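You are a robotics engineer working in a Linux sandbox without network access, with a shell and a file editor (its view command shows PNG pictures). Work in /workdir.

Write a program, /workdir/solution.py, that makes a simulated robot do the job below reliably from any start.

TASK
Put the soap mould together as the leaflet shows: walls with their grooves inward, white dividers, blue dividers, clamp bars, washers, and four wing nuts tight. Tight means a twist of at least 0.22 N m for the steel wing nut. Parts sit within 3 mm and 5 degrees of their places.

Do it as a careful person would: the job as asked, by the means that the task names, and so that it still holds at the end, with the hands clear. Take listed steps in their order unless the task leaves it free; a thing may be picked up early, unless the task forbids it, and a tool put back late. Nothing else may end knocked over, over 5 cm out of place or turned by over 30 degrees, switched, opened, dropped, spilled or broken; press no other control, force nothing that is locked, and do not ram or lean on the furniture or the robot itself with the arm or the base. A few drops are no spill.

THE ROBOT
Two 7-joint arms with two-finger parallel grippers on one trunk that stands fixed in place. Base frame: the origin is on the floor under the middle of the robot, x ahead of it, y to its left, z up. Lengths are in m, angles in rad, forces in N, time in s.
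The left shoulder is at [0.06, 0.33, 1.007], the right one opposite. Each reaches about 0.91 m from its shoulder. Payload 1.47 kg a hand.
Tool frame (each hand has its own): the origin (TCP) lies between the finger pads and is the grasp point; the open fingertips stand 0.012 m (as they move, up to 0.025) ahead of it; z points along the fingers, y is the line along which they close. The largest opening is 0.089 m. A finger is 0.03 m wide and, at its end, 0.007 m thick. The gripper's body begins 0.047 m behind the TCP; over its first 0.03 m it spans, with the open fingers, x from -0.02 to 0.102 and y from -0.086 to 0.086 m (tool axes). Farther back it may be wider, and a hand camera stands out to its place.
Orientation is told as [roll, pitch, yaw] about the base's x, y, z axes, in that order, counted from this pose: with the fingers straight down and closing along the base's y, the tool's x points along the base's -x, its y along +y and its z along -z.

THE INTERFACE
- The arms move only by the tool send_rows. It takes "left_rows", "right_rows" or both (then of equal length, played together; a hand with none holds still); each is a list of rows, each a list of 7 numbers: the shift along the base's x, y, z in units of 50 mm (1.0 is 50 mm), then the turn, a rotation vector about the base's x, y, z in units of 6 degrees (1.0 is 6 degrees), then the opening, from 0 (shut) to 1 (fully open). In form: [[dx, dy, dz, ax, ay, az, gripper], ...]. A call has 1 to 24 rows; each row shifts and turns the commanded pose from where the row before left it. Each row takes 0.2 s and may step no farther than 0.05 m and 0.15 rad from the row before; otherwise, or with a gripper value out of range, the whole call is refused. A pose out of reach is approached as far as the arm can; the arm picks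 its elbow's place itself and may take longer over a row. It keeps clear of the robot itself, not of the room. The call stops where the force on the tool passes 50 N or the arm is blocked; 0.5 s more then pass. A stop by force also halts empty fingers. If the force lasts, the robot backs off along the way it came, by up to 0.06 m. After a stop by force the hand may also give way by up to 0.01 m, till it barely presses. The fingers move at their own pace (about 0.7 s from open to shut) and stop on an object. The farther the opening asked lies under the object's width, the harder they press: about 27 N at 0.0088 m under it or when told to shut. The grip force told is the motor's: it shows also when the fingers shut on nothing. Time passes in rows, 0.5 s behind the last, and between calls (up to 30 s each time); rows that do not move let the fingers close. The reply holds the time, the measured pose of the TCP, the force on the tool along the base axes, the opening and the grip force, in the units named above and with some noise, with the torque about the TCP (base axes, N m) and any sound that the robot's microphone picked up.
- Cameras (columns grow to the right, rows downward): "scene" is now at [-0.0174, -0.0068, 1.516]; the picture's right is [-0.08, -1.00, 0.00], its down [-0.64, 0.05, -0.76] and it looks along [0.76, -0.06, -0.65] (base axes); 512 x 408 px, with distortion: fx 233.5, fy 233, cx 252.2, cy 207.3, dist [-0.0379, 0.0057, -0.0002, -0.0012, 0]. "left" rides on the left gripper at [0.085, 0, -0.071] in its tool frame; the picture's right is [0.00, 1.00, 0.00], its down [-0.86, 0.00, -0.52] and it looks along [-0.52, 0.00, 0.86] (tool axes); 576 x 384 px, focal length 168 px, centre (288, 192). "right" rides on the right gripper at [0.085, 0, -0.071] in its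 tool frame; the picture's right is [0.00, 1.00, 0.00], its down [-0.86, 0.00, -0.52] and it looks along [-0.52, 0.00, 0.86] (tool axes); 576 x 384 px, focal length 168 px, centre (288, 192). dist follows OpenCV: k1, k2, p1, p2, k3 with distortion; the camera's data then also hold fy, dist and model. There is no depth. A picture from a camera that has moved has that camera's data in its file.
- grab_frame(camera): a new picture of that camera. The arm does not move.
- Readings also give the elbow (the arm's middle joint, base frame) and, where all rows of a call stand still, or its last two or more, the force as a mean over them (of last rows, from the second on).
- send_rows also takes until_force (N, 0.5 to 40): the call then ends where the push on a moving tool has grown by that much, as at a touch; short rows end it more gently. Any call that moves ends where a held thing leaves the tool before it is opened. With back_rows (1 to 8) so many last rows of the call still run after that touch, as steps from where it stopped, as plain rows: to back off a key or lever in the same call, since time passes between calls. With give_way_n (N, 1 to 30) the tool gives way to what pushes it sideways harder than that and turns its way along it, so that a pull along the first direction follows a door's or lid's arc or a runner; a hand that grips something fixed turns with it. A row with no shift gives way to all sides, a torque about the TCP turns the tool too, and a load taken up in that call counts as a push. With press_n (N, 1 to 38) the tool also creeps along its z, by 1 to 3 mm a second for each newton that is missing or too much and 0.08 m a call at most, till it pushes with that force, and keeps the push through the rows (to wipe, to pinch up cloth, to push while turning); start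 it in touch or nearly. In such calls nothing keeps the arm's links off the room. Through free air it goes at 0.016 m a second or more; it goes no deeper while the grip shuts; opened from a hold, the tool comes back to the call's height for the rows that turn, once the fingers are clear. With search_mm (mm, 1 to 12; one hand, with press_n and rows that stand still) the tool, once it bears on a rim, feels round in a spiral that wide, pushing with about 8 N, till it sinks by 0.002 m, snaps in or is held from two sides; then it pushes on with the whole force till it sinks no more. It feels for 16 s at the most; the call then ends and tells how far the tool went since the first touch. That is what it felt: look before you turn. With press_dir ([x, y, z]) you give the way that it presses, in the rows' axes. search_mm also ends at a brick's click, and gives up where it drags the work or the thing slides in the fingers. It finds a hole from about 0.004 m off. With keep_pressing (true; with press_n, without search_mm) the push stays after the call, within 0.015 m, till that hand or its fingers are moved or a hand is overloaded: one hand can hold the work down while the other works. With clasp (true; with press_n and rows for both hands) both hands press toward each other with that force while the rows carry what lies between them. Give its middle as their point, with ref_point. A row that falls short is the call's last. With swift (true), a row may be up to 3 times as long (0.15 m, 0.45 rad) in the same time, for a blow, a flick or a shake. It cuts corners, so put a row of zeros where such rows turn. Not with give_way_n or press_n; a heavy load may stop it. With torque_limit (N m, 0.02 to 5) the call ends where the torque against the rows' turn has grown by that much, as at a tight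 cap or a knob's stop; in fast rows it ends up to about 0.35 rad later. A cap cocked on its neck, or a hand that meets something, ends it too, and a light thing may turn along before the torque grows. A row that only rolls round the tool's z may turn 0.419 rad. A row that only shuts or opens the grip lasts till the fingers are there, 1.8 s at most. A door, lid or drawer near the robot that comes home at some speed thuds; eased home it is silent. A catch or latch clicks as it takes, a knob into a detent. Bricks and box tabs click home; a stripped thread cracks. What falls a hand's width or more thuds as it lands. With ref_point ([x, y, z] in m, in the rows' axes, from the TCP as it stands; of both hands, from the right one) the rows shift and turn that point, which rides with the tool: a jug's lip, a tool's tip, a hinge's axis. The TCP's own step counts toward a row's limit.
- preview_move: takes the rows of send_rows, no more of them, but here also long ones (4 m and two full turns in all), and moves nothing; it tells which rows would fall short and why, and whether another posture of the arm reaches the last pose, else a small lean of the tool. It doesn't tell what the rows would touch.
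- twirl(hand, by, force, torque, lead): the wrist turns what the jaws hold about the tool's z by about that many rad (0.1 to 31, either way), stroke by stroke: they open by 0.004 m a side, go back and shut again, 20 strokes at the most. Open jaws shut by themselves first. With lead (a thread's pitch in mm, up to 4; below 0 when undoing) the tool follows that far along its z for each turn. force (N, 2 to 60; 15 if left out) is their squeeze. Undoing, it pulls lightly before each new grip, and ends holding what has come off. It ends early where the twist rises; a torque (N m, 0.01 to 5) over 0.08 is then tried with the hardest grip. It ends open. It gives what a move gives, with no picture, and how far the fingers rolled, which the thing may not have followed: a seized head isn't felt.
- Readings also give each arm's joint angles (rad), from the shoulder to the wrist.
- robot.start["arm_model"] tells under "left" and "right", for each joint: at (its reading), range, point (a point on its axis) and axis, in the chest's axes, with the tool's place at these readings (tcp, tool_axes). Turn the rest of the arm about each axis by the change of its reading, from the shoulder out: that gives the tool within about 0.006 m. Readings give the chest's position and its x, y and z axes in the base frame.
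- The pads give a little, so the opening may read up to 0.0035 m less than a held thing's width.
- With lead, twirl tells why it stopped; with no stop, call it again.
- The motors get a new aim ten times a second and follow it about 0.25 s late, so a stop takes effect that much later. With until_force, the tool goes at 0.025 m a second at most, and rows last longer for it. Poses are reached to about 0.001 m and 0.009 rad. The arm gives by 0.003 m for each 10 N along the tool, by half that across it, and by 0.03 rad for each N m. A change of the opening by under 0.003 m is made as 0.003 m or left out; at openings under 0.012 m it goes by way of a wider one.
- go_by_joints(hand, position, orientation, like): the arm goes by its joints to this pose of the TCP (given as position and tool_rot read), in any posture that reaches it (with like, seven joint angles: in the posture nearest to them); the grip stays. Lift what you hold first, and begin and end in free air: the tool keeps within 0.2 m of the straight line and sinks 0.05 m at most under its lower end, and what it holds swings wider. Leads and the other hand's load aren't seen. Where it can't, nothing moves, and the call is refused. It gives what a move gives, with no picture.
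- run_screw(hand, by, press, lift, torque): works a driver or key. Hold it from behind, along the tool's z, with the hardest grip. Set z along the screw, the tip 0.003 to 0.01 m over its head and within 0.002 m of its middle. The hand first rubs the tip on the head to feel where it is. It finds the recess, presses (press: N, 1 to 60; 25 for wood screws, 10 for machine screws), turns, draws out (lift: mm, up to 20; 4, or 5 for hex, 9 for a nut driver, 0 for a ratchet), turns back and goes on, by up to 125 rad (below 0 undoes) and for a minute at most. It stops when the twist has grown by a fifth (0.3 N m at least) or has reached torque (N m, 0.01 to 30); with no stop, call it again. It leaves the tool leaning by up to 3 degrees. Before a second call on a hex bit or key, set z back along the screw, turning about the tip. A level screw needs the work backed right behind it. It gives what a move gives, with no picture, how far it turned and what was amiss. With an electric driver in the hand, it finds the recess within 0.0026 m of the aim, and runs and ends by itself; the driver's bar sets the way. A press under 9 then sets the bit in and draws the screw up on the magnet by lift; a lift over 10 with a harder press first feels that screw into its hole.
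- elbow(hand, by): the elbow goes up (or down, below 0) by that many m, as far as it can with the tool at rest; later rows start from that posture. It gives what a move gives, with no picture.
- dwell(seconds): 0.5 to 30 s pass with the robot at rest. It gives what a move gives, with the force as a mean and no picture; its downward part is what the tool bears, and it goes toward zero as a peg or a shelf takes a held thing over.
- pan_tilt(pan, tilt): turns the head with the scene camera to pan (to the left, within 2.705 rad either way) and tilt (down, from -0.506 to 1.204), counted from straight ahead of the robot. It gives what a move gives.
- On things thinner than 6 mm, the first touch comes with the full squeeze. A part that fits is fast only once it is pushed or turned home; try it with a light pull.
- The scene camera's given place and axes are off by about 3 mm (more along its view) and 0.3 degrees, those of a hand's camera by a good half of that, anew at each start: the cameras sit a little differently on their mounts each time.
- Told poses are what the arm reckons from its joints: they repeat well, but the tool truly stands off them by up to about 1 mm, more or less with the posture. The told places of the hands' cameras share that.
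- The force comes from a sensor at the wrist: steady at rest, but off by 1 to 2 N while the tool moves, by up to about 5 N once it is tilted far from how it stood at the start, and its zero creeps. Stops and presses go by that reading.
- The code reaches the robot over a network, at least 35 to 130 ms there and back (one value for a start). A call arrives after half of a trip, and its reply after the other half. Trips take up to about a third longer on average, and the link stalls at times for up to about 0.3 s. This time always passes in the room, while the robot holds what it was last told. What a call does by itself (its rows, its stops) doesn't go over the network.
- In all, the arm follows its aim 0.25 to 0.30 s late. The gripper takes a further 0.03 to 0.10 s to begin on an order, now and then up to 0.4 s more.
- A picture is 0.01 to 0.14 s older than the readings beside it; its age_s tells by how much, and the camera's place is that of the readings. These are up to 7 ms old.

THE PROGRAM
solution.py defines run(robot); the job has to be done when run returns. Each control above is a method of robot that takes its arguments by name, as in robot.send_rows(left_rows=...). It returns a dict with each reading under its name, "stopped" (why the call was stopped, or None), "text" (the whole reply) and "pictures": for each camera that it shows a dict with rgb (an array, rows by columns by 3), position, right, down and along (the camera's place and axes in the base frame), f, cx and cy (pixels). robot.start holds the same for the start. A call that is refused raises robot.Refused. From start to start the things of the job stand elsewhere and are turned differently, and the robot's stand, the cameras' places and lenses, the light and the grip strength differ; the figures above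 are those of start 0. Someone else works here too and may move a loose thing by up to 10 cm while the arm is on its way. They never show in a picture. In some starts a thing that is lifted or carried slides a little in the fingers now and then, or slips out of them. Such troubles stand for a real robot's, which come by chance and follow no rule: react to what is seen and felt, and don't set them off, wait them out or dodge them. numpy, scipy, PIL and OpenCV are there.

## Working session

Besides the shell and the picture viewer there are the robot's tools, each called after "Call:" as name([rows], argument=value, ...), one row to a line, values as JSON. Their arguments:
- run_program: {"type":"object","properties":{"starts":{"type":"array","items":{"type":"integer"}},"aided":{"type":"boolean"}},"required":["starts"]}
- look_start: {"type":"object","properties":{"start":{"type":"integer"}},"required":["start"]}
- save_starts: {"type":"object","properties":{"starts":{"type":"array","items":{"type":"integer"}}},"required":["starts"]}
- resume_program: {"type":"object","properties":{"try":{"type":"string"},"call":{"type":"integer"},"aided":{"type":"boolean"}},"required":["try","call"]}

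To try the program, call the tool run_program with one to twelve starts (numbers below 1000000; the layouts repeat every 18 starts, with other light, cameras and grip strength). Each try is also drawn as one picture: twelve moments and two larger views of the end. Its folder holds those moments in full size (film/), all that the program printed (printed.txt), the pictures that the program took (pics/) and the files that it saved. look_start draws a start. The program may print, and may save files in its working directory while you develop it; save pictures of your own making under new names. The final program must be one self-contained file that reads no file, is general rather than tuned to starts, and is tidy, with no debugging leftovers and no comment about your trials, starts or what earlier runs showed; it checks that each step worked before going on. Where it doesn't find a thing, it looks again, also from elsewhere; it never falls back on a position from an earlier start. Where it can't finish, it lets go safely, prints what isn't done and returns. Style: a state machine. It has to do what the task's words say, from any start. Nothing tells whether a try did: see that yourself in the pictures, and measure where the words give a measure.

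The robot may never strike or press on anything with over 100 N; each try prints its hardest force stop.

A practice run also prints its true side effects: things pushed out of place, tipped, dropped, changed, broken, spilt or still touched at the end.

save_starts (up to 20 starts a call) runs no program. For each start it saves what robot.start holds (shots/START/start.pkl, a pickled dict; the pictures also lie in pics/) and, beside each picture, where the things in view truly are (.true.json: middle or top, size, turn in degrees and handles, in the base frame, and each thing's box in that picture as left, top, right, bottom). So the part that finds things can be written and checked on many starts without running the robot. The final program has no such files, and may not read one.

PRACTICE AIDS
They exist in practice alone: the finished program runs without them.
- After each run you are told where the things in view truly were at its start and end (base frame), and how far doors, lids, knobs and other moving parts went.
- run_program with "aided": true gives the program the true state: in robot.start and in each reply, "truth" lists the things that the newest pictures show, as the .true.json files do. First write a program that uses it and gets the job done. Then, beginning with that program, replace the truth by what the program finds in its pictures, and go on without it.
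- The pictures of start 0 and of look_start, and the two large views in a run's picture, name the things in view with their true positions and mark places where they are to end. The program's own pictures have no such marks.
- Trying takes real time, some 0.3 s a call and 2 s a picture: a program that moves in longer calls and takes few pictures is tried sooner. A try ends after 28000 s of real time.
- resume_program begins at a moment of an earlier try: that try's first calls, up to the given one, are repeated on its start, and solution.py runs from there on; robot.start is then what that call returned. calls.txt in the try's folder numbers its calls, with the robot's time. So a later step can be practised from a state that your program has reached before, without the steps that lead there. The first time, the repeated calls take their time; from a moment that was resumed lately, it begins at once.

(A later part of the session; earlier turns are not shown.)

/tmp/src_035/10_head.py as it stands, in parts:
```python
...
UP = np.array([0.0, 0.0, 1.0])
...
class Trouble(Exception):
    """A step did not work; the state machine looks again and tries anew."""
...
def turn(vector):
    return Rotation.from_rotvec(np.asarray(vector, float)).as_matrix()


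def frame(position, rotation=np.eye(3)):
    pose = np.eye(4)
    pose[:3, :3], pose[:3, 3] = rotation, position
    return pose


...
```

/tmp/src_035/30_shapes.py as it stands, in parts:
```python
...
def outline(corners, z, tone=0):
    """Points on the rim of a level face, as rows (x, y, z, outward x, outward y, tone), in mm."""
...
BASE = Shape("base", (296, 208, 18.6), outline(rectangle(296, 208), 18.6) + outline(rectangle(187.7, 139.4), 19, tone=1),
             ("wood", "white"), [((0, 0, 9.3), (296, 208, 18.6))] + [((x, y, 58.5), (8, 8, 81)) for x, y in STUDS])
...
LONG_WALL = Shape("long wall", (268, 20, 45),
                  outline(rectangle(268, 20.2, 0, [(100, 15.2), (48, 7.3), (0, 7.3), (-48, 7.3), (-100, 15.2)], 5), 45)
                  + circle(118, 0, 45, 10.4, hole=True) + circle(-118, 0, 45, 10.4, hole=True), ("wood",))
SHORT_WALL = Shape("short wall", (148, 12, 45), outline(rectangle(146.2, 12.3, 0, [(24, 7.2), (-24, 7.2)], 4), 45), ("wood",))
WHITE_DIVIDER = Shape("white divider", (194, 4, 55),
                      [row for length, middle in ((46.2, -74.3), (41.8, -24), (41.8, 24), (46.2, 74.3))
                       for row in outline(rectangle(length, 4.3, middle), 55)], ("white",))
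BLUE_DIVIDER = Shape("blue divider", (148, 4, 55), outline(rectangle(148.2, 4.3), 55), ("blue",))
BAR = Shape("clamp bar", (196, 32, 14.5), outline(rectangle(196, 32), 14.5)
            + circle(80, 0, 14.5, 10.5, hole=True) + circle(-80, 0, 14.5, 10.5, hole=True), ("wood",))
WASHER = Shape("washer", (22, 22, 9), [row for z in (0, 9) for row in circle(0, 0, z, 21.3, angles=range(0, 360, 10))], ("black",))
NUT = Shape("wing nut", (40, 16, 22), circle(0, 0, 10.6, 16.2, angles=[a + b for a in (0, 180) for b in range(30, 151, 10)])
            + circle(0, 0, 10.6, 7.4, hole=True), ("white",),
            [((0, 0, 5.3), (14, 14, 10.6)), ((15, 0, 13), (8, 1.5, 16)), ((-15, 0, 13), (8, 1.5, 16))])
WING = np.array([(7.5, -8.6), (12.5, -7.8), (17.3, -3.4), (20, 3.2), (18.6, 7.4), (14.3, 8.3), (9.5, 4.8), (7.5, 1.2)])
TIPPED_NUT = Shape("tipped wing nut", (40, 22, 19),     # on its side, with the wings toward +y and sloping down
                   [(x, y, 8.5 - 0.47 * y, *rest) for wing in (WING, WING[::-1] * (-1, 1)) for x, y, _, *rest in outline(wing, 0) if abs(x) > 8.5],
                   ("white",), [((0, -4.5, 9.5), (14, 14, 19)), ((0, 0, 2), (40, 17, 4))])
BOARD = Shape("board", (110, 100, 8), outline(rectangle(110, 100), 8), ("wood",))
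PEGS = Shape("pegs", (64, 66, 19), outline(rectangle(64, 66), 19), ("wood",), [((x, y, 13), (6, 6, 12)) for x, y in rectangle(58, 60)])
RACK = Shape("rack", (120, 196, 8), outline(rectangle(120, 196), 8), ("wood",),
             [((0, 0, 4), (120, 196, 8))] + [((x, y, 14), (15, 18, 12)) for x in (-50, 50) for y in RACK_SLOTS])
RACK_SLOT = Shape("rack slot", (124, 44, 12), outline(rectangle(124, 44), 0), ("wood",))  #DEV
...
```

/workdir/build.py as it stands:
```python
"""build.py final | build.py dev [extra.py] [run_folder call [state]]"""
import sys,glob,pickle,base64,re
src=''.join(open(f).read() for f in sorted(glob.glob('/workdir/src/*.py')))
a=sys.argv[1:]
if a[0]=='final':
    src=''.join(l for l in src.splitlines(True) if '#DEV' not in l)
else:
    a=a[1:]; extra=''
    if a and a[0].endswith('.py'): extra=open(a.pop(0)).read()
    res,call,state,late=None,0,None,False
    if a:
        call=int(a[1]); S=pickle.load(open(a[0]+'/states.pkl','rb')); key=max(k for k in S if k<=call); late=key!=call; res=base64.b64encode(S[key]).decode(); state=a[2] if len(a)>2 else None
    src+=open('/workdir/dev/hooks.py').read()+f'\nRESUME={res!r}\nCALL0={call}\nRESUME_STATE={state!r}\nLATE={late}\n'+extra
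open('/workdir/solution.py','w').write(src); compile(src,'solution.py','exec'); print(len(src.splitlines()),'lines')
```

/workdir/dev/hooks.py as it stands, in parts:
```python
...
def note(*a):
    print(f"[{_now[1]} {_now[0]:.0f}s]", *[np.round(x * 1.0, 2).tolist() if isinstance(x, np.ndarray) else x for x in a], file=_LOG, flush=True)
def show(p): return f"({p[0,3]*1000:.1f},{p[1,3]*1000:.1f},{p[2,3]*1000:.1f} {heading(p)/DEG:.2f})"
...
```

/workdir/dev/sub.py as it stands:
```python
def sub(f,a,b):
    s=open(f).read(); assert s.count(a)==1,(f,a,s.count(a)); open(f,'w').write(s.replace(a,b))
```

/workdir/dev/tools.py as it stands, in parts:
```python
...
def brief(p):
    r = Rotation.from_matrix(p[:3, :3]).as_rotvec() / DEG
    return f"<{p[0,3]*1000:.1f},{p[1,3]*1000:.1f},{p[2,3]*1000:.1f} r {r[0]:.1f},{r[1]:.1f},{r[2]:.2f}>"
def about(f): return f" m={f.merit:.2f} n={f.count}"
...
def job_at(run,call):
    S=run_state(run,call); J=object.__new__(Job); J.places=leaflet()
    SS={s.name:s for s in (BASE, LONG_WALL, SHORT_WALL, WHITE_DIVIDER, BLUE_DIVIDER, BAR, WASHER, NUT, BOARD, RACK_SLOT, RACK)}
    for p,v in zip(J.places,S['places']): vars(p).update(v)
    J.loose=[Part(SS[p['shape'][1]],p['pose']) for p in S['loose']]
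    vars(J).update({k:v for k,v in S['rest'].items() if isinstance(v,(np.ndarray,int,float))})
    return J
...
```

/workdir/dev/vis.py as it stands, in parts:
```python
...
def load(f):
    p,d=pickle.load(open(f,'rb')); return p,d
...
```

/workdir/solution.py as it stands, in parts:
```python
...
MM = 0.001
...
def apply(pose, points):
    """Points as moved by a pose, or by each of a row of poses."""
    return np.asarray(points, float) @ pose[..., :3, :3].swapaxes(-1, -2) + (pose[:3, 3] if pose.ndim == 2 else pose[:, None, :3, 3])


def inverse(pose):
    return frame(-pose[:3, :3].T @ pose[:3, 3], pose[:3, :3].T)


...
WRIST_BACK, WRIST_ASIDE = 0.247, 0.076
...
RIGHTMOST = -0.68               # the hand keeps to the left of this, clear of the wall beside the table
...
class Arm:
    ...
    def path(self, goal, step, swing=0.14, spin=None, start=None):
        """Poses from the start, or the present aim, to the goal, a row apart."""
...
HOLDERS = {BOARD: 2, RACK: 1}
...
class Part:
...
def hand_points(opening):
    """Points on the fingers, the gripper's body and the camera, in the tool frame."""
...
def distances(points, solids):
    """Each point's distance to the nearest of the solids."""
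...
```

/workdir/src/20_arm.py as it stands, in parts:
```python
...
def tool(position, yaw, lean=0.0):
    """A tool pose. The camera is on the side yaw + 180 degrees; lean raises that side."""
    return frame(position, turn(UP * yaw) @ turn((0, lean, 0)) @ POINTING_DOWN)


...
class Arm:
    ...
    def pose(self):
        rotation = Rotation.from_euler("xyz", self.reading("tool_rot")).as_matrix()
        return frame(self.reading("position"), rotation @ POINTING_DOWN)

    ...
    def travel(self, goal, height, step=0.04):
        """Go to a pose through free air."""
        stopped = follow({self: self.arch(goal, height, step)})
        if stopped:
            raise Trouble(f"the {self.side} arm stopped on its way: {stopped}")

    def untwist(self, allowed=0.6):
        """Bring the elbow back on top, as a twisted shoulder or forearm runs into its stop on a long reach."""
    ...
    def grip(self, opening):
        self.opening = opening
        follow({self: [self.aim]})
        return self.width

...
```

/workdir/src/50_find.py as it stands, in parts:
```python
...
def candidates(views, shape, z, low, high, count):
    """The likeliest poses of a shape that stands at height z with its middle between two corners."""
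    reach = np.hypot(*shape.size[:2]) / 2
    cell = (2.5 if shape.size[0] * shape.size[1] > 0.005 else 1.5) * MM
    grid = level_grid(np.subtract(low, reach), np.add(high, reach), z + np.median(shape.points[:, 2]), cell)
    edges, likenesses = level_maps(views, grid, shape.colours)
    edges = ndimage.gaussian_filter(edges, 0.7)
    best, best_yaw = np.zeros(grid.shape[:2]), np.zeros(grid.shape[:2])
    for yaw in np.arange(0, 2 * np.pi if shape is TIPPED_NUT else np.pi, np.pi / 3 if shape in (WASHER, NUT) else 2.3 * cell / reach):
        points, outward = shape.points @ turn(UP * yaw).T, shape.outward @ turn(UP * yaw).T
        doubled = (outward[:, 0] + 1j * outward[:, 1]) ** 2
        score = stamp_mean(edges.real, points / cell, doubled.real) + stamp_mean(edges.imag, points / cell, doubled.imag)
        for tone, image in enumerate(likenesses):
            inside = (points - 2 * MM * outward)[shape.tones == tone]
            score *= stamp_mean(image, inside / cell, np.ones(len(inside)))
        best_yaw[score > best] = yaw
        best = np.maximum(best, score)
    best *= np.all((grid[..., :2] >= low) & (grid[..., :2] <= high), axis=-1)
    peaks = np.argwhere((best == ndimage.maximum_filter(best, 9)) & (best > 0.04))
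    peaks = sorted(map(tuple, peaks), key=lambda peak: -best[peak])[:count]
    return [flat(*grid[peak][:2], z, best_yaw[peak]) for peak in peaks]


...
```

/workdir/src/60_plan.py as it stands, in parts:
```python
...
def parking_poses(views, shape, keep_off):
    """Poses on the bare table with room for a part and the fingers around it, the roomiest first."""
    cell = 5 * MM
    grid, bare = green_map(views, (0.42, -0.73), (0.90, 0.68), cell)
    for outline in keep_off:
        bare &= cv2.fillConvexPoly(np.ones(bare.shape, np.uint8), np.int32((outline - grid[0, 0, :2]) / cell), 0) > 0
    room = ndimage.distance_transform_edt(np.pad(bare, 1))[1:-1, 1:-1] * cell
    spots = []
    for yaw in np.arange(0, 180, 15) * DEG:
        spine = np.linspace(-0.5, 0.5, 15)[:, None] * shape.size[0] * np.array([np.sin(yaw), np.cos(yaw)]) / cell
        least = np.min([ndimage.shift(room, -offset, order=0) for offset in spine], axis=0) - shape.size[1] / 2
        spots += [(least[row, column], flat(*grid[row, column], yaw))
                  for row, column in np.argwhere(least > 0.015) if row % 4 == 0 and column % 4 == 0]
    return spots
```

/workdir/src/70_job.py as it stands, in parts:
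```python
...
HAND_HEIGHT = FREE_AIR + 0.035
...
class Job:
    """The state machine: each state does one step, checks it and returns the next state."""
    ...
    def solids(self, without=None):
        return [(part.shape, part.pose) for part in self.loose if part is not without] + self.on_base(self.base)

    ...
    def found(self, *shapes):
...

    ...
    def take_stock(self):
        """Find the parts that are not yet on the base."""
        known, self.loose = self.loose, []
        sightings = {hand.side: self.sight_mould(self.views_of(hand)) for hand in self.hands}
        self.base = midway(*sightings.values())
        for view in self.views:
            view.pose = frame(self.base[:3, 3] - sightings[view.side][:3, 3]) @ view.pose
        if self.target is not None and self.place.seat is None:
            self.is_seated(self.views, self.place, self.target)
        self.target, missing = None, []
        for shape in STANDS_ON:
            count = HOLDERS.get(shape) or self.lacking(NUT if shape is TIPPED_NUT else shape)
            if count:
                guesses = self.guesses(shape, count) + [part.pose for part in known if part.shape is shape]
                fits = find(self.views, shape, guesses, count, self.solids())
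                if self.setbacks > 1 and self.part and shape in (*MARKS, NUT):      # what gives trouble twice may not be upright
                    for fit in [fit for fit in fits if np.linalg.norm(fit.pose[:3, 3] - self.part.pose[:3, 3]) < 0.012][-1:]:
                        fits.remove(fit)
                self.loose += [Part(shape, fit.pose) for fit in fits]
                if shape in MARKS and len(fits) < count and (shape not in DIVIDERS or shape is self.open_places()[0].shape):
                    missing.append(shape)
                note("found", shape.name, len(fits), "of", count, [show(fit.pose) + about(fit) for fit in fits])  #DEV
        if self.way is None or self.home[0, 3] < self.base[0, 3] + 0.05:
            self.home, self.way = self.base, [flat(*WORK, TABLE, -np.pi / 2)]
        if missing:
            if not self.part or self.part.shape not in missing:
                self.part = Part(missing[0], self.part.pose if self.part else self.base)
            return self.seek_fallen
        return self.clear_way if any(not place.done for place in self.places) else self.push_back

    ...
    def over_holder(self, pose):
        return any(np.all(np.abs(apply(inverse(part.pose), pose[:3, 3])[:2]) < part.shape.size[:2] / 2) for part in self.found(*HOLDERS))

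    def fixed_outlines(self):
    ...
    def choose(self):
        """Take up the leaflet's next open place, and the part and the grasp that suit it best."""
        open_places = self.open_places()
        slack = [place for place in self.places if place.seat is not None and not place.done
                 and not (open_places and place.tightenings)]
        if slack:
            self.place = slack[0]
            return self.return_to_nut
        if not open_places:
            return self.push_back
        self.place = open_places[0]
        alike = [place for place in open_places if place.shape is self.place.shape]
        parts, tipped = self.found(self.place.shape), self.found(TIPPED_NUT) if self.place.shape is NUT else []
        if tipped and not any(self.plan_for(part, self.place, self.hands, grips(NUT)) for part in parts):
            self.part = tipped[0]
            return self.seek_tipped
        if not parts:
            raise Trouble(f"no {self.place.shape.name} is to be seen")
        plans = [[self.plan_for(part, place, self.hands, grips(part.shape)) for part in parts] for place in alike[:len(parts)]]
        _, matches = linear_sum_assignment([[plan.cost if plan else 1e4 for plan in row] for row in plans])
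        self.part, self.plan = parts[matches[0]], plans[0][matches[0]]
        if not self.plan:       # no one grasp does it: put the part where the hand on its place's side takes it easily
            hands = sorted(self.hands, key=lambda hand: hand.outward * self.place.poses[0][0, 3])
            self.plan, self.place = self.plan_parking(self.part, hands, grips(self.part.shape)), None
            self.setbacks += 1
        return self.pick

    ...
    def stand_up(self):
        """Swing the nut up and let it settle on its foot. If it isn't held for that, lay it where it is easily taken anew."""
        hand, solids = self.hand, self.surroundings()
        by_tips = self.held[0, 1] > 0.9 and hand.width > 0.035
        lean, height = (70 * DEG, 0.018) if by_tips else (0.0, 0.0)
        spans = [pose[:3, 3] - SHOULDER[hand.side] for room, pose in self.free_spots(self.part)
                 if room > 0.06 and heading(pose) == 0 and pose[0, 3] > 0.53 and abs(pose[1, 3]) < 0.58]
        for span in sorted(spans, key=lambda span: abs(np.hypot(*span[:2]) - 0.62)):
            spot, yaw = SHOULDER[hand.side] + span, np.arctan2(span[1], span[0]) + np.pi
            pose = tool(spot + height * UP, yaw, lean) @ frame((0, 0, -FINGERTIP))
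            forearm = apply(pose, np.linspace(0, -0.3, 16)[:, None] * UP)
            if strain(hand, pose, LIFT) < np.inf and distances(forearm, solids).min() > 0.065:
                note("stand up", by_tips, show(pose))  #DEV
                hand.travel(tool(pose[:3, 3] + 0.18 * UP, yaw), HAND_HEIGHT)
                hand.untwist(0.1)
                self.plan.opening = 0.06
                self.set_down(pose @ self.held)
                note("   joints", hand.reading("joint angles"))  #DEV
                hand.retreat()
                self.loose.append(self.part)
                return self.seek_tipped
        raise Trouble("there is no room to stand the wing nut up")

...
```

```bash
cd /workdir && python - <<'E'
exec(open('dev/sub.py').read())
sub('src/70_job.py','''                hand.travel(tool(pose[:3, 3] + 0.18 * UP, yaw), HAND_HEIGHT)
                hand.untwist(0.1)
''','''                hand.travel(tool((*(spot - 0.3 * span)[:2], 0.95), yaw), HAND_HEIGHT)
                hand.untwist(0.1)       # so that the wrist swings in the arm's plane
''')
E
cat > dev/nutflow.py <<'E'
# dev only: lets the first nuts fall tumbling near their board, and leaves the rest to the program
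_drops = [0]
_R = np.random.default_rng(8)
def _drop_insert(self):
    _drops[0] += 1
    hand = self.hand
    board = min(self.found(BOARD), key=lambda b: b.pose[1, 3])
    spot = board.pose[:3, 3] + (_R.uniform(0.0, 0.06), _R.uniform(-0.07, 0.05), 0.10)
    hand.travel(tool(spot, np.pi + _R.uniform(-0.8, 0.8), 0) @ frame((0, 0, 0), turn((0.7, 0, 0))), 0.88)
    hand.grip(0.04)
    note("DROP", show(hand.aim))
    hand.travel(tool(spot + 0.08 * UP, np.pi), 0.9)
    raise Trouble("dropped on purpose")
_insert = Job.insert
def _either(self): return _drop_insert(self) if self.part.shape is NUT and _drops[0] < 4 else _insert(self)
_either.__name__ = "insert"
Job.insert = _either
PATIENCE = 12
E
python build.py dev dev/nutflow.py runs/031_start75 435 choose
```

```text
2043 lines
```

Call:
resume_program(try="031_start75", call=435)

```text
start 75: the program ran to its end; ended at 2096 s after 801 calls; force stops 0; side effects: none; picture: runs/040_start75/film.png
truly, at the start (base frame, m): mould base middle [0.742, -0.047, 0.789], turned -90.0 degrees; long mould wall middle [0.727, 0.161, 0.762], turned 176.0 degrees; short mould wall middle [0.731, 0.271, 0.762], turned 179.0 degrees; clamp bar middle [0.49, 0.004, 0.747], turned -94.0 degrees; long mould wall middle [0.655, 0.218, 0.762], turned 176.0 degrees; short mould wall middle [0.867, 0.323, 0.762], turned -169.0 degrees; clamp bar middle [0.568, -0.019, 0.747], turned -88.0 degrees; long white divider middle [0.745, -0.264, 0.775], turned -3.0 degrees; long white divider middle [0.743, -0.304, 0.775], turned -3.0 degrees; short blue divider middle [0.741, -0.344, 0.775], turned -3.0 degrees; short blue divider middle [0.739, -0.384, 0.775], turned -3.0 degrees; short blue divider middle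 [0.737, -0.424, 0.775], turned -3.0 degrees; thick washer middle [0.528, 0.343, 0.752], turned -76.0 degrees; thick washer middle [0.584, 0.358, 0.752], turned -76.0 degrees; thick washer middle [0.542, 0.285, 0.752], turned -76.0 degrees; thick washer middle [0.599, 0.299, 0.752], turned -76.0 degrees
truly, at the end (base frame, m): mould base middle [0.531, -0.015, 0.789], turned -91.0 degrees; long mould wall middle [0.45, -0.013, 0.782], turned -91.0 degrees; short mould wall middle [0.529, -0.115, 0.782], turned -2.0 degrees; clamp bar middle [0.533, 0.102, 0.812], turned 179.0 degrees; long mould wall middle [0.611, -0.018, 0.782], turned 88.0 degrees; short mould wall middle [0.534, 0.085, 0.782], turned 178.0 degrees; clamp bar middle [0.527, -0.134, 0.812], turned 178.0 degrees; long white divider middle [0.507, -0.015, 0.787], turned 88.0 degrees; long white divider middle [0.555, -0.016, 0.787], turned 88.0 degrees; short blue divider middle [0.531, -0.015, 0.787], turned -2.0 degrees; short blue divider middle [0.533, 0.033, 0.787], turned -2.0 degrees; short blue divider middle [0.53, -0.063, 0.787], turned -2.0 degrees; thick washer middle [0.607, -0.135, 0.824], turned -101.0 degrees; thick washer middle [0.613, 0.101, 0.824], turned -106.0 degrees; thick washer middle [0.453, 0.104, 0.824], turned -106.0 degrees; thick washer middle [0.448, -0.131, 0.824], turned -136.0 degrees
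Setback: dropped on purpose.
Setback: dropped on purpose.
Setback: dropped on purpose.
Setback: dropped on purpose.
Setback: the wing nut is not where it was.
Setback: the tipped wing nut lies where it can't be taken.
Setback: the fingers did not get the tipped wing nut.
Setback: there is no room to set the wing nut aside.
Setback: there is no room to set the wing nut aside.
Setback: the fingers did not get the tipped wing nut.
Setback: the tipped wing nut lies where it can't be taken.
Setback: the tipped wing nut lies where it can't be taken.
Setback: the tipped wing nut lies where it can't be taken.
Setback: the tipped wing nut lies where it can't be taken.
Setback: the tipped wing nut lies where it can't be taken.
Setback: there is no room to set the wing nut aside.
Setback: the tipped wing nut lies where it can't be taken.
Setback: the tipped wing nut lies where it can't be taken.
Setback: the tipped wing nut lies where it can't be taken.
Not done: far left wing nut, near right wing nut, near left wing nut.
```

```bash
cd /workdir; grep -E "tipped|stand up|rescue|TROUBLE|DROP|set down|found wing|gripped|drag|joints|pick wing" runs/040_start75/log.txt | grep -v STATE | cut -c1-300 | head -90
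```

```text
[436 784s] pick wing nut (477.0,-320.4,748.0 134.00) right grip <0.0,0.0,27.0 r 0.0,180.0,0.00> to (607.1,-133.8,828.1 -151.36) 2.0 0.029
[442 791s]   gripped 0.016 <-0.0,-0.7,0.4 r 0.1,0.2,-0.07> [-0.1, 0.2, 1.0]
[445 797s] DROP (525.7,-242.0,839.9 -16.58)
[446 800s] TROUBLE dropped on purpose
[473 829s] found wing nut 3 of 4 ['(535.2,-260.7,748.0 134.00) m=0.96 n=254', '(535.0,-320.8,748.0 136.00) m=0.96 n=335', '(477.2,-260.4,748.0 -44.00) m=0.95 n=190']
[473 829s] found tipped wing nut 1 of 1 ['(541.0,-196.2,740.0 0.92) m=0.66 n=146']
[473 829s] pick wing nut (477.2,-260.4,748.0 -44.00) right grip <0.0,0.0,27.0 r 180.0,-0.0,0.00> to (607.0,-134.2,828.1 28.74) 2.2 0.029
[479 853s]   gripped 0.016 <-0.1,-0.1,0.0 r 0.3,-0.2,-0.02> [0.1, 0.2, 1.0]
[482 859s] DROP (553.6,-255.9,840.1 -9.99)
[483 861s] TROUBLE dropped on purpose
[512 894s] found wing nut 3 of 4 ['(535.2,-260.7,748.0 -46.00) m=0.95 n=263', '(534.9,-320.7,748.0 -46.00) m=0.93 n=332', '(567.9,-184.0,740.0 138.00) m=0.55 n=129']
[512 894s] found tipped wing nut 1 of 1 ['(540.1,-194.3,743.3 -6.50) m=0.85 n=127']
[512 894s] pick wing nut (534.9,-320.7,748.0 -46.00) right grip <0.0,0.0,27.0 r 180.0,-0.0,0.00> to (607.0,-134.2,828.1 28.71) 2.0 0.029
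[518 919s]   gripped 0.016 <-0.1,-0.1,-0.1 r -0.2,0.3,-0.07> [0.1, 0.1, 1.0]
[521 924s] DROP (532.4,-315.6,840.0 -36.03)
[522 927s] TROUBLE dropped on purpose
[547 955s] found wing nut 1 of 4 ['(535.5,-259.9,748.0 142.00) m=0.96 n=274']
[547 955s] found tipped wing nut 1 of 3 ['(539.7,-194.0,742.9 -7.31) m=0.85 n=143']
[547 955s] pick wing nut (535.5,-259.9,748.0 142.00) right grip <0.0,0.0,27.0 r 0.0,180.0,0.00> to (607.0,-134.0,828.1 -151.27) 1.9 0.029
[553 979s]   gripped 0.016 <0.2,-0.1,-0.1 r -0.0,-0.1,-0.09> [0.1, 0.1, 0.5]
[556 985s] DROP (534.7,-331.6,840.1 -22.28)
[557 987s] TROUBLE dropped on purpose
[586 1020s] found wing nut 1 of 4 ['(577.6,-234.9,740.0 -70.00) m=0.51 n=250']
[586 1020s] found tipped wing nut 1 of 3 ['(539.8,-194.1,742.9 -6.77) m=0.83 n=143']
[586 1020s] pick wing nut (577.6,-234.9,740.0 -70.00) right grip <0.0,0.0,31.0 r 180.0,-0.0,0.00> to (607.0,-134.1,828.1 28.71) 19.1 0.02315
[588 1040s] TROUBLE the wing nut is not where it was
[613 1070s] found wing nut 0 of 4 []
[613 1070s] found tipped wing nut 3 of 4 ['(539.8,-193.9,743.0 -6.12) m=0.84 n=143', '(572.9,-241.3,740.5 129.43) m=0.67 n=204', '(575.1,-183.7,739.0 -64.73) m=0.51 n=109']
[623 1095s] tipped [('tipped wing nut', '(540.7,-196.3,740.7 -0.71)', '<0.0,0.0,0.0 r 9.7,8.3,-0.70>', ' m=0.79 n=181')]
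[623 1095s] TROUBLE the tipped wing nut lies where it can't be taken
[652 1130s] found wing nut 1 of 4 ['(568.0,-183.9,740.0 138.00) m=0.52 n=132']
[652 1130s] found tipped wing nut 2 of 3 ['(571.5,-243.5,742.0 123.71) m=0.82 n=197', '(540.2,-195.8,741.1 -1.04) m=0.76 n=130']
[662 1154s] tipped [('tipped wing nut', '(573.2,-241.5,740.3 129.63)', '<0.0,0.0,0.0 r 10.2,7.6,-0.68>', ' m=0.73 n=181')]
[662 1154s] rescue (573.2,-241.5,740.0 129.63) [0.14, 0.11, 0.98] grip <-1.3,5.9,28.4 r 87.2,-151.0,13.43> 107 0.03579811668447641 0.0488
[667 1168s]   gripped 0.0 <0.6,0.6,-10.8 r -0.2,0.0,-0.09> [-1.2, -1.1, 6.7]
[667 1168s] TROUBLE the fingers did not get the tipped wing nut
[696 1204s] found wing nut 1 of 4 ['(567.2,-184.5,740.0 142.00) m=0.51 n=149']
[696 1204s] found tipped wing nut 1 of 3 ['(573.0,-242.3,740.2 128.98) m=0.68 n=208']
[706 1228s] tipped [('tipped wing nut', '(573.7,-241.9,739.5 131.11)', '<0.0,0.0,0.0 r 11.4,5.4,-0.55>', ' m=0.71 n=181')]
[706 1228s] rescue (573.7,-241.9,740.0 131.11) [0.15, 0.13, 0.98] grip <-0.0,5.0,28.0 r 121.0,121.0,-12.71> 20 0.04 0.06
[712 1247s]   gripped 0.0404 <-0.8,-0.6,4.0 r -0.0,-0.3,-0.43> [0.3, 0.4, 0.7]
[713 1250s] stand up True (618.0,-541.7,766.6 -20.77)
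[718 1264s]   set down None <0.2,-3.4,-1.4 r -0.2,-0.1,0.08> [0.6, 0.3, 2.8]
[720 1266s]    joints [-0.365, 0.796, 0.005, 2.3, 0.003, -1.178, -0.002]
[733 1281s] tipped [('wing nut', '(631.8,-544.6,740.0 86.00)', '<0.0,0.0,0.0 r 0.0,0.0,0.00>', ' m=0.97 n=220')]
[733 1281s] pick wing nut (631.8,-544.6,740.0 86.00) right grip <0.0,0.0,27.0 r 0.0,180.0,0.00> to (607.1,-134.1,828.1 -151.29) 2.9 0.029
[739 1291s]   gripped 0.016 <-0.2,-0.9,0.4 r 0.1,-0.0,-0.00> [0.0, 0.0, 0.9]
[831 1464s] TROUBLE there is no room to set the wing nut aside
[858 1498s] found wing nut 1 of 3 ['(567.5,-186.2,740.0 -34.00) m=0.56 n=150']
[858 1498s] found tipped wing nut 0 of 2 []
[858 1498s] TROUBLE there is no room to set the wing nut aside
[885 1546s] found wing nut 0 of 3 []
[885 1546s] found tipped wing nut 1 of 3 ['(538.8,-193.6,741.5 -3.08) m=0.69 n=126']
[895 1568s] tipped [('tipped wing nut', '(539.6,-194.2,739.4 -1.74)', '<0.0,0.0,0.0 r 11.4,7.5,-0.76>', ' m=0.78 n=182')]
[895 1568s] rescue (539.6,-194.2,740.0 -1.74) [-0.01, -0.2, 0.98] grip <-0.0,5.0,28.0 r 121.0,121.0,-12.71> 17 0.04 0.06
[900 1584s]   gripped 0.0 <-0.2,-0.4,-10.9 r -0.2,0.1,0.17> [0.5, 0.0, 1.1]
[900 1584s] TROUBLE the fingers did not get the tipped wing nut
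[931 1622s] found wing nut 0 of 3 []
[931 1622s] found tipped wing nut 2 of 3 ['(540.2,-195.0,739.8 -14.21) m=0.77 n=127', '(579.3,-186.1,740.0 -38.59) m=0.59 n=115']
[941 1645s] tipped [('wing nut', '(537.3,-201.9,740.0 -170.00)', '<0.0,0.0,0.0 r 0.0,0.0,0.00>', ' m=0.52 n=220'), ('tipped wing nut', '(540.3,-195.3,740.0 -15.82)', '<0.0,0.0,0.0 r 8.4,-6.5,0.48>', ' m=0.69 n=180')]
[941 1645s] TROUBLE the tipped wing nut lies where it can't be taken
[968 1679s] found wing nut 0 of 3 []
[968 1679s] found tipped wing nut 2 of 3 ['(580.1,-184.6,741.4 -43.39) m=0.74 n=116', '(540.1,-194.6,739.5 -14.05) m=0.73 n=127']
[978 1702s] tipped [('tipped wing nut', '(579.7,-184.6,740.5 -42.43)', '<0.0,0.0,0.0 r 8.1,-3.1,0.22>', ' m=0.58 n=164')]
[978 1702s] TROUBLE the tipped wing nut lies where it can't be taken
[1007 1737s] found wing nut 0 of 3 []
[1007 1737s] found tipped wing nut 2 of 3 ['(539.6,-195.4,740.0 -18.58) m=0.79 n=120', '(577.5,-186.0,738.7 -42.57) m=0.47 n=109']
[1017 1761s] tipped [('wing nut', '(537.4,-202.2,740.0 -170.00)', '<0.0,0.0,0.0 r 0.0,0.0,0.00>', ' m=0.50 n=220'), ('tipped wing nut', '(540.2,-195.2,740.0 -15.09)', '<0.0,0.0,0.0 r 9.1,-6.6,0.52>', ' m=0.69 n=180')]
[1017 1761s] TROUBLE the tipped wing nut lies where it can't be taken
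[1044 1792s] found wing nut 0 of 3 []
[1044 1792s] found tipped wing nut 2 of 3 ['(540.2,-194.5,739.8 -13.29) m=0.75 n=142', '(579.0,-185.5,740.7 -36.24) m=0.61 n=147']
[1054 1815s] tipped [('wing nut', '(537.4,-202.1,740.0 10.00)', '<0.0,0.0,0.0 r 0.0,0.0,0.00>', ' m=0.52 n=220'), ('tipped wing nut', '(540.4,-194.9,740.2 -14.75)', '<0.0,0.0,0.0 r 9.3,-6.0,0.49>', ' m=0.68 n=181')]
[1054 1815s] TROUBLE the tipped wing nut lies where it can't be taken
[1083 1850s] found wing nut 0 of 3 []
[1083 1850s] found tipped wing nut 2 of 3 ['(579.9,-183.9,741.3 -44.41) m=0.69 n=114', '(539.5,-195.1,739.4 -15.57) m=0.63 n=130']
[1093 1872s] tipped [('tipped wing nut', '(579.7,-184.3,741.2 -45.43)', '<0.0,0.0,0.0 r 6.9,-3.8,0.23>', ' m=0.62 n=158')]
[1093 1872s] TROUBLE the tipped wing nut lies where it can't be taken
[1120 1904s] found wing nut 1 of 3 ['(537.4,-199.9,740.0 -178.00) m=0.51 n=173']
[1120 1904s] found tipped wing nut 0 of 2 []
[1120 1904s] TROUBLE there is no room to set the wing nut aside
[1149 1953s] found wing nut 0 of 3 []
[1149 1953s] found tipped wing nut 2 of 3 ['(539.7,-195.4,740.0 -19.15) m=0.74 n=119', '(578.2,-185.6,739.7 -40.82) m=0.47 n=109']
[1159 1976s] tipped [('wing nut', '(537.5,-202.2,740.0 -170.00)', '<0.0,0.0,0.0 r 0.0,0.0,0.00>', ' m=0.52 n=220'), ('tipped wing nut', '(540.4,-195.0,739.7 -14.64)', '<0.0,0.0,0.0 r 9.7,-6.1,0.52>', ' m=0.69 n=181')]
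[1159 1976s] TROUBLE the tipped wing nut lies where it can't be taken
[1186 2010s] found wing nut 0 of 3 []
[1186 2010s] found tipped wing nut 2 of 3 ['(539.7,-194.8,739.7 -15.40) m=0.72 n=141', '(579.7,-184.3,740.5 -43.46) m=0.61 n=148']
[1196 2033s] tipped [('tipped wing nut', '(540.2,-195.0,739.7 -14.96)', '<0.0,0.0,0.0 r 9.0,-5.0,0.39>', ' m=0.65 n=181')]
[1196 2033s] TROUBLE the tipped wing nut lies where it can't be taken
[1225 2068s] found wing nut 0 of 3 []
[1225 2068s] found tipped wing nut 2 of 3 ['(580.1,-183.8,741.1 -45.07) m=0.75 n=113', '(539.6,-194.8,739.1 -15.81) m=0.68 n=127']
```

```bash
cd /workdir && python - <<'E'
exec(open('dev/sub.py').read())
sub('src/70_job.py','''                        fits.remove(fit)
''','''                        fits.remove(fit)
                        self.loose += [Part(TIPPED_NUT, fit.pose)] if shape is NUT else []
''')
sub('src/70_job.py',"            self.part = tipped[0]\n","            self.part = tipped[self.setbacks % len(tipped)]\n")
sub('src/30_shapes.py','''                   [(x, y, 8.5 - 0.47 * y, *rest) for wing in (WING, WING[::-1] * (-1, 1)) for x, y, _, *rest in outline(wing, 0) if abs(x) > 8.5],
''','''                   [(x, y, 8.5 - 0.47 * y, *rest)
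                    for wing in (WING, WING[::-1] * (-1, 1)) for x, y, _, *rest in outline(wing, 0) if abs(x) > 8.5],
''')
sub('src/50_find.py','''    for yaw in np.arange(0, 2 * np.pi if shape is TIPPED_NUT else np.pi, np.pi / 3 if shape in (WASHER, NUT) else 2.3 * cell / reach):
''','''    step = np.pi / 3 if shape in (WASHER, NUT) else 2.3 * cell / reach
    for yaw in np.arange(0, 2 * np.pi if shape is TIPPED_NUT else np.pi, step):
''')
E
cat > /tmp/pl.py <<'E'
exec(open('/workdir/dev/tools.py').read())
SS={s.name:s for s in (BASE, LONG_WALL, SHORT_WALL, WHITE_DIVIDER, BLUE_DIVIDER, BAR, WASHER, NUT, BOARD, RACK_SLOT, RACK, TIPPED_NUT)}
n=bad=0
for run in sorted(glob.glob('/workdir/runs/03[01]_*')):
    if not os.path.exists(run+'/states.pkl'): continue
    for call,raw in pickle.load(open(run+'/states.pkl','rb')).items():
        S=pickle.loads(raw)
        if S['state']!='pick' or not S['rest']['part'] or S['rest']['part'][0]!='@loose': continue
        J=job_at(run,call); part=J.loose[S['rest']['part'][1]]; P=S['rest']['plan'][1]
        d=[distances(apply(pose@P['grip'],hand_points(P['opening'])),J.solids(without=part)).min() for pose in (part.pose,P['target'])]
        y=min((pose@P['grip'])[1,3]-WRIST_BACK*max(0,(pose@P['grip'])[1,2]) for pose in (part.pose,P['target']))
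        n+=1
        if min(d)<=1.4*MM or y<RIGHTMOST: bad+=1; print(run[-11:],call,part.shape.name,np.array(d)*1000,round(y,3))
print(n,bad)
E
OMP_NUM_THREADS=1 timeout 200 python /tmp/pl.py; python build.py final; awk 'length>134{print FILENAME": "FNR": "length}' solution.py; python - <<'E'
import ast,re
src=open('/workdir/solution.py').read(); t=ast.parse(src)
names=[n.name for n in ast.walk(t) if isinstance(n,(ast.FunctionDef,ast.ClassDef))]+[x.id for n in t.body if isinstance(n,ast.Assign) for tg in n.targets for x in ast.walk(tg) if isinstance(x,ast.Name)]
print('unused',[n for n in set(names) if len(re.findall(r'\b'+n+r'\b',src))<2 and not n.startswith('__')])
print([w for w in ('note(','show(','brief(','about(','open(','CALL0','DEV','truth') if w in src])
E
```

```text
030_start67 227 long wall [11.42 13.12] -0.709
220 1
1907 lines
solution.py: 345: 135
solution.py: 1400: 137
unused []
[]
```

```bash
cd /workdir && python - <<'E'
exec(open('dev/sub.py').read())
sub('src/60_plan.py','''                  for row, column in np.argwhere(least > 0.015) if row % 4 == 0 and column % 4 == 0]
''','''                  for row, column in np.argwhere((least > 0.015) & (grid[..., 1] > RIGHTMOST)) if row % 4 == 0 and column % 4 == 0]
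''')
sub('src/60_plan.py','''    """Poses on the bare table with room for a part and the fingers around it, the roomiest first."""''','''    """Poses on the bare table with room for a part and the fingers around it, as (room, pose)."""''')
sub('src/70_job.py','''        return any(np.all(np.abs(apply(inverse(part.pose), pose[:3, 3])[:2]) < part.shape.size[:2] / 2) for part in self.found(*HOLDERS))
''','''        return any(np.all(np.abs(apply(inverse(holder.pose), pose[:3, 3])[:2]) < holder.shape.size[:2] / 2)
                   for holder in self.found(*HOLDERS))
''')
E
python build.py final; awk 'length>136{print FILENAME": "FNR": "length}' solution.py; cp solution.py /tmp/final_b.py; rm -rf /tmp/src_041; cp -r src /tmp/src_041; python -c "
import importlib.util as u
s=u.spec_from_file_location('s','/workdir/solution.py'); m=u.module_from_spec(s); s.loader.exec_module(m); print(m.run)"
```

```text
1908 lines
<function run at 0x7fe398f59620>
```

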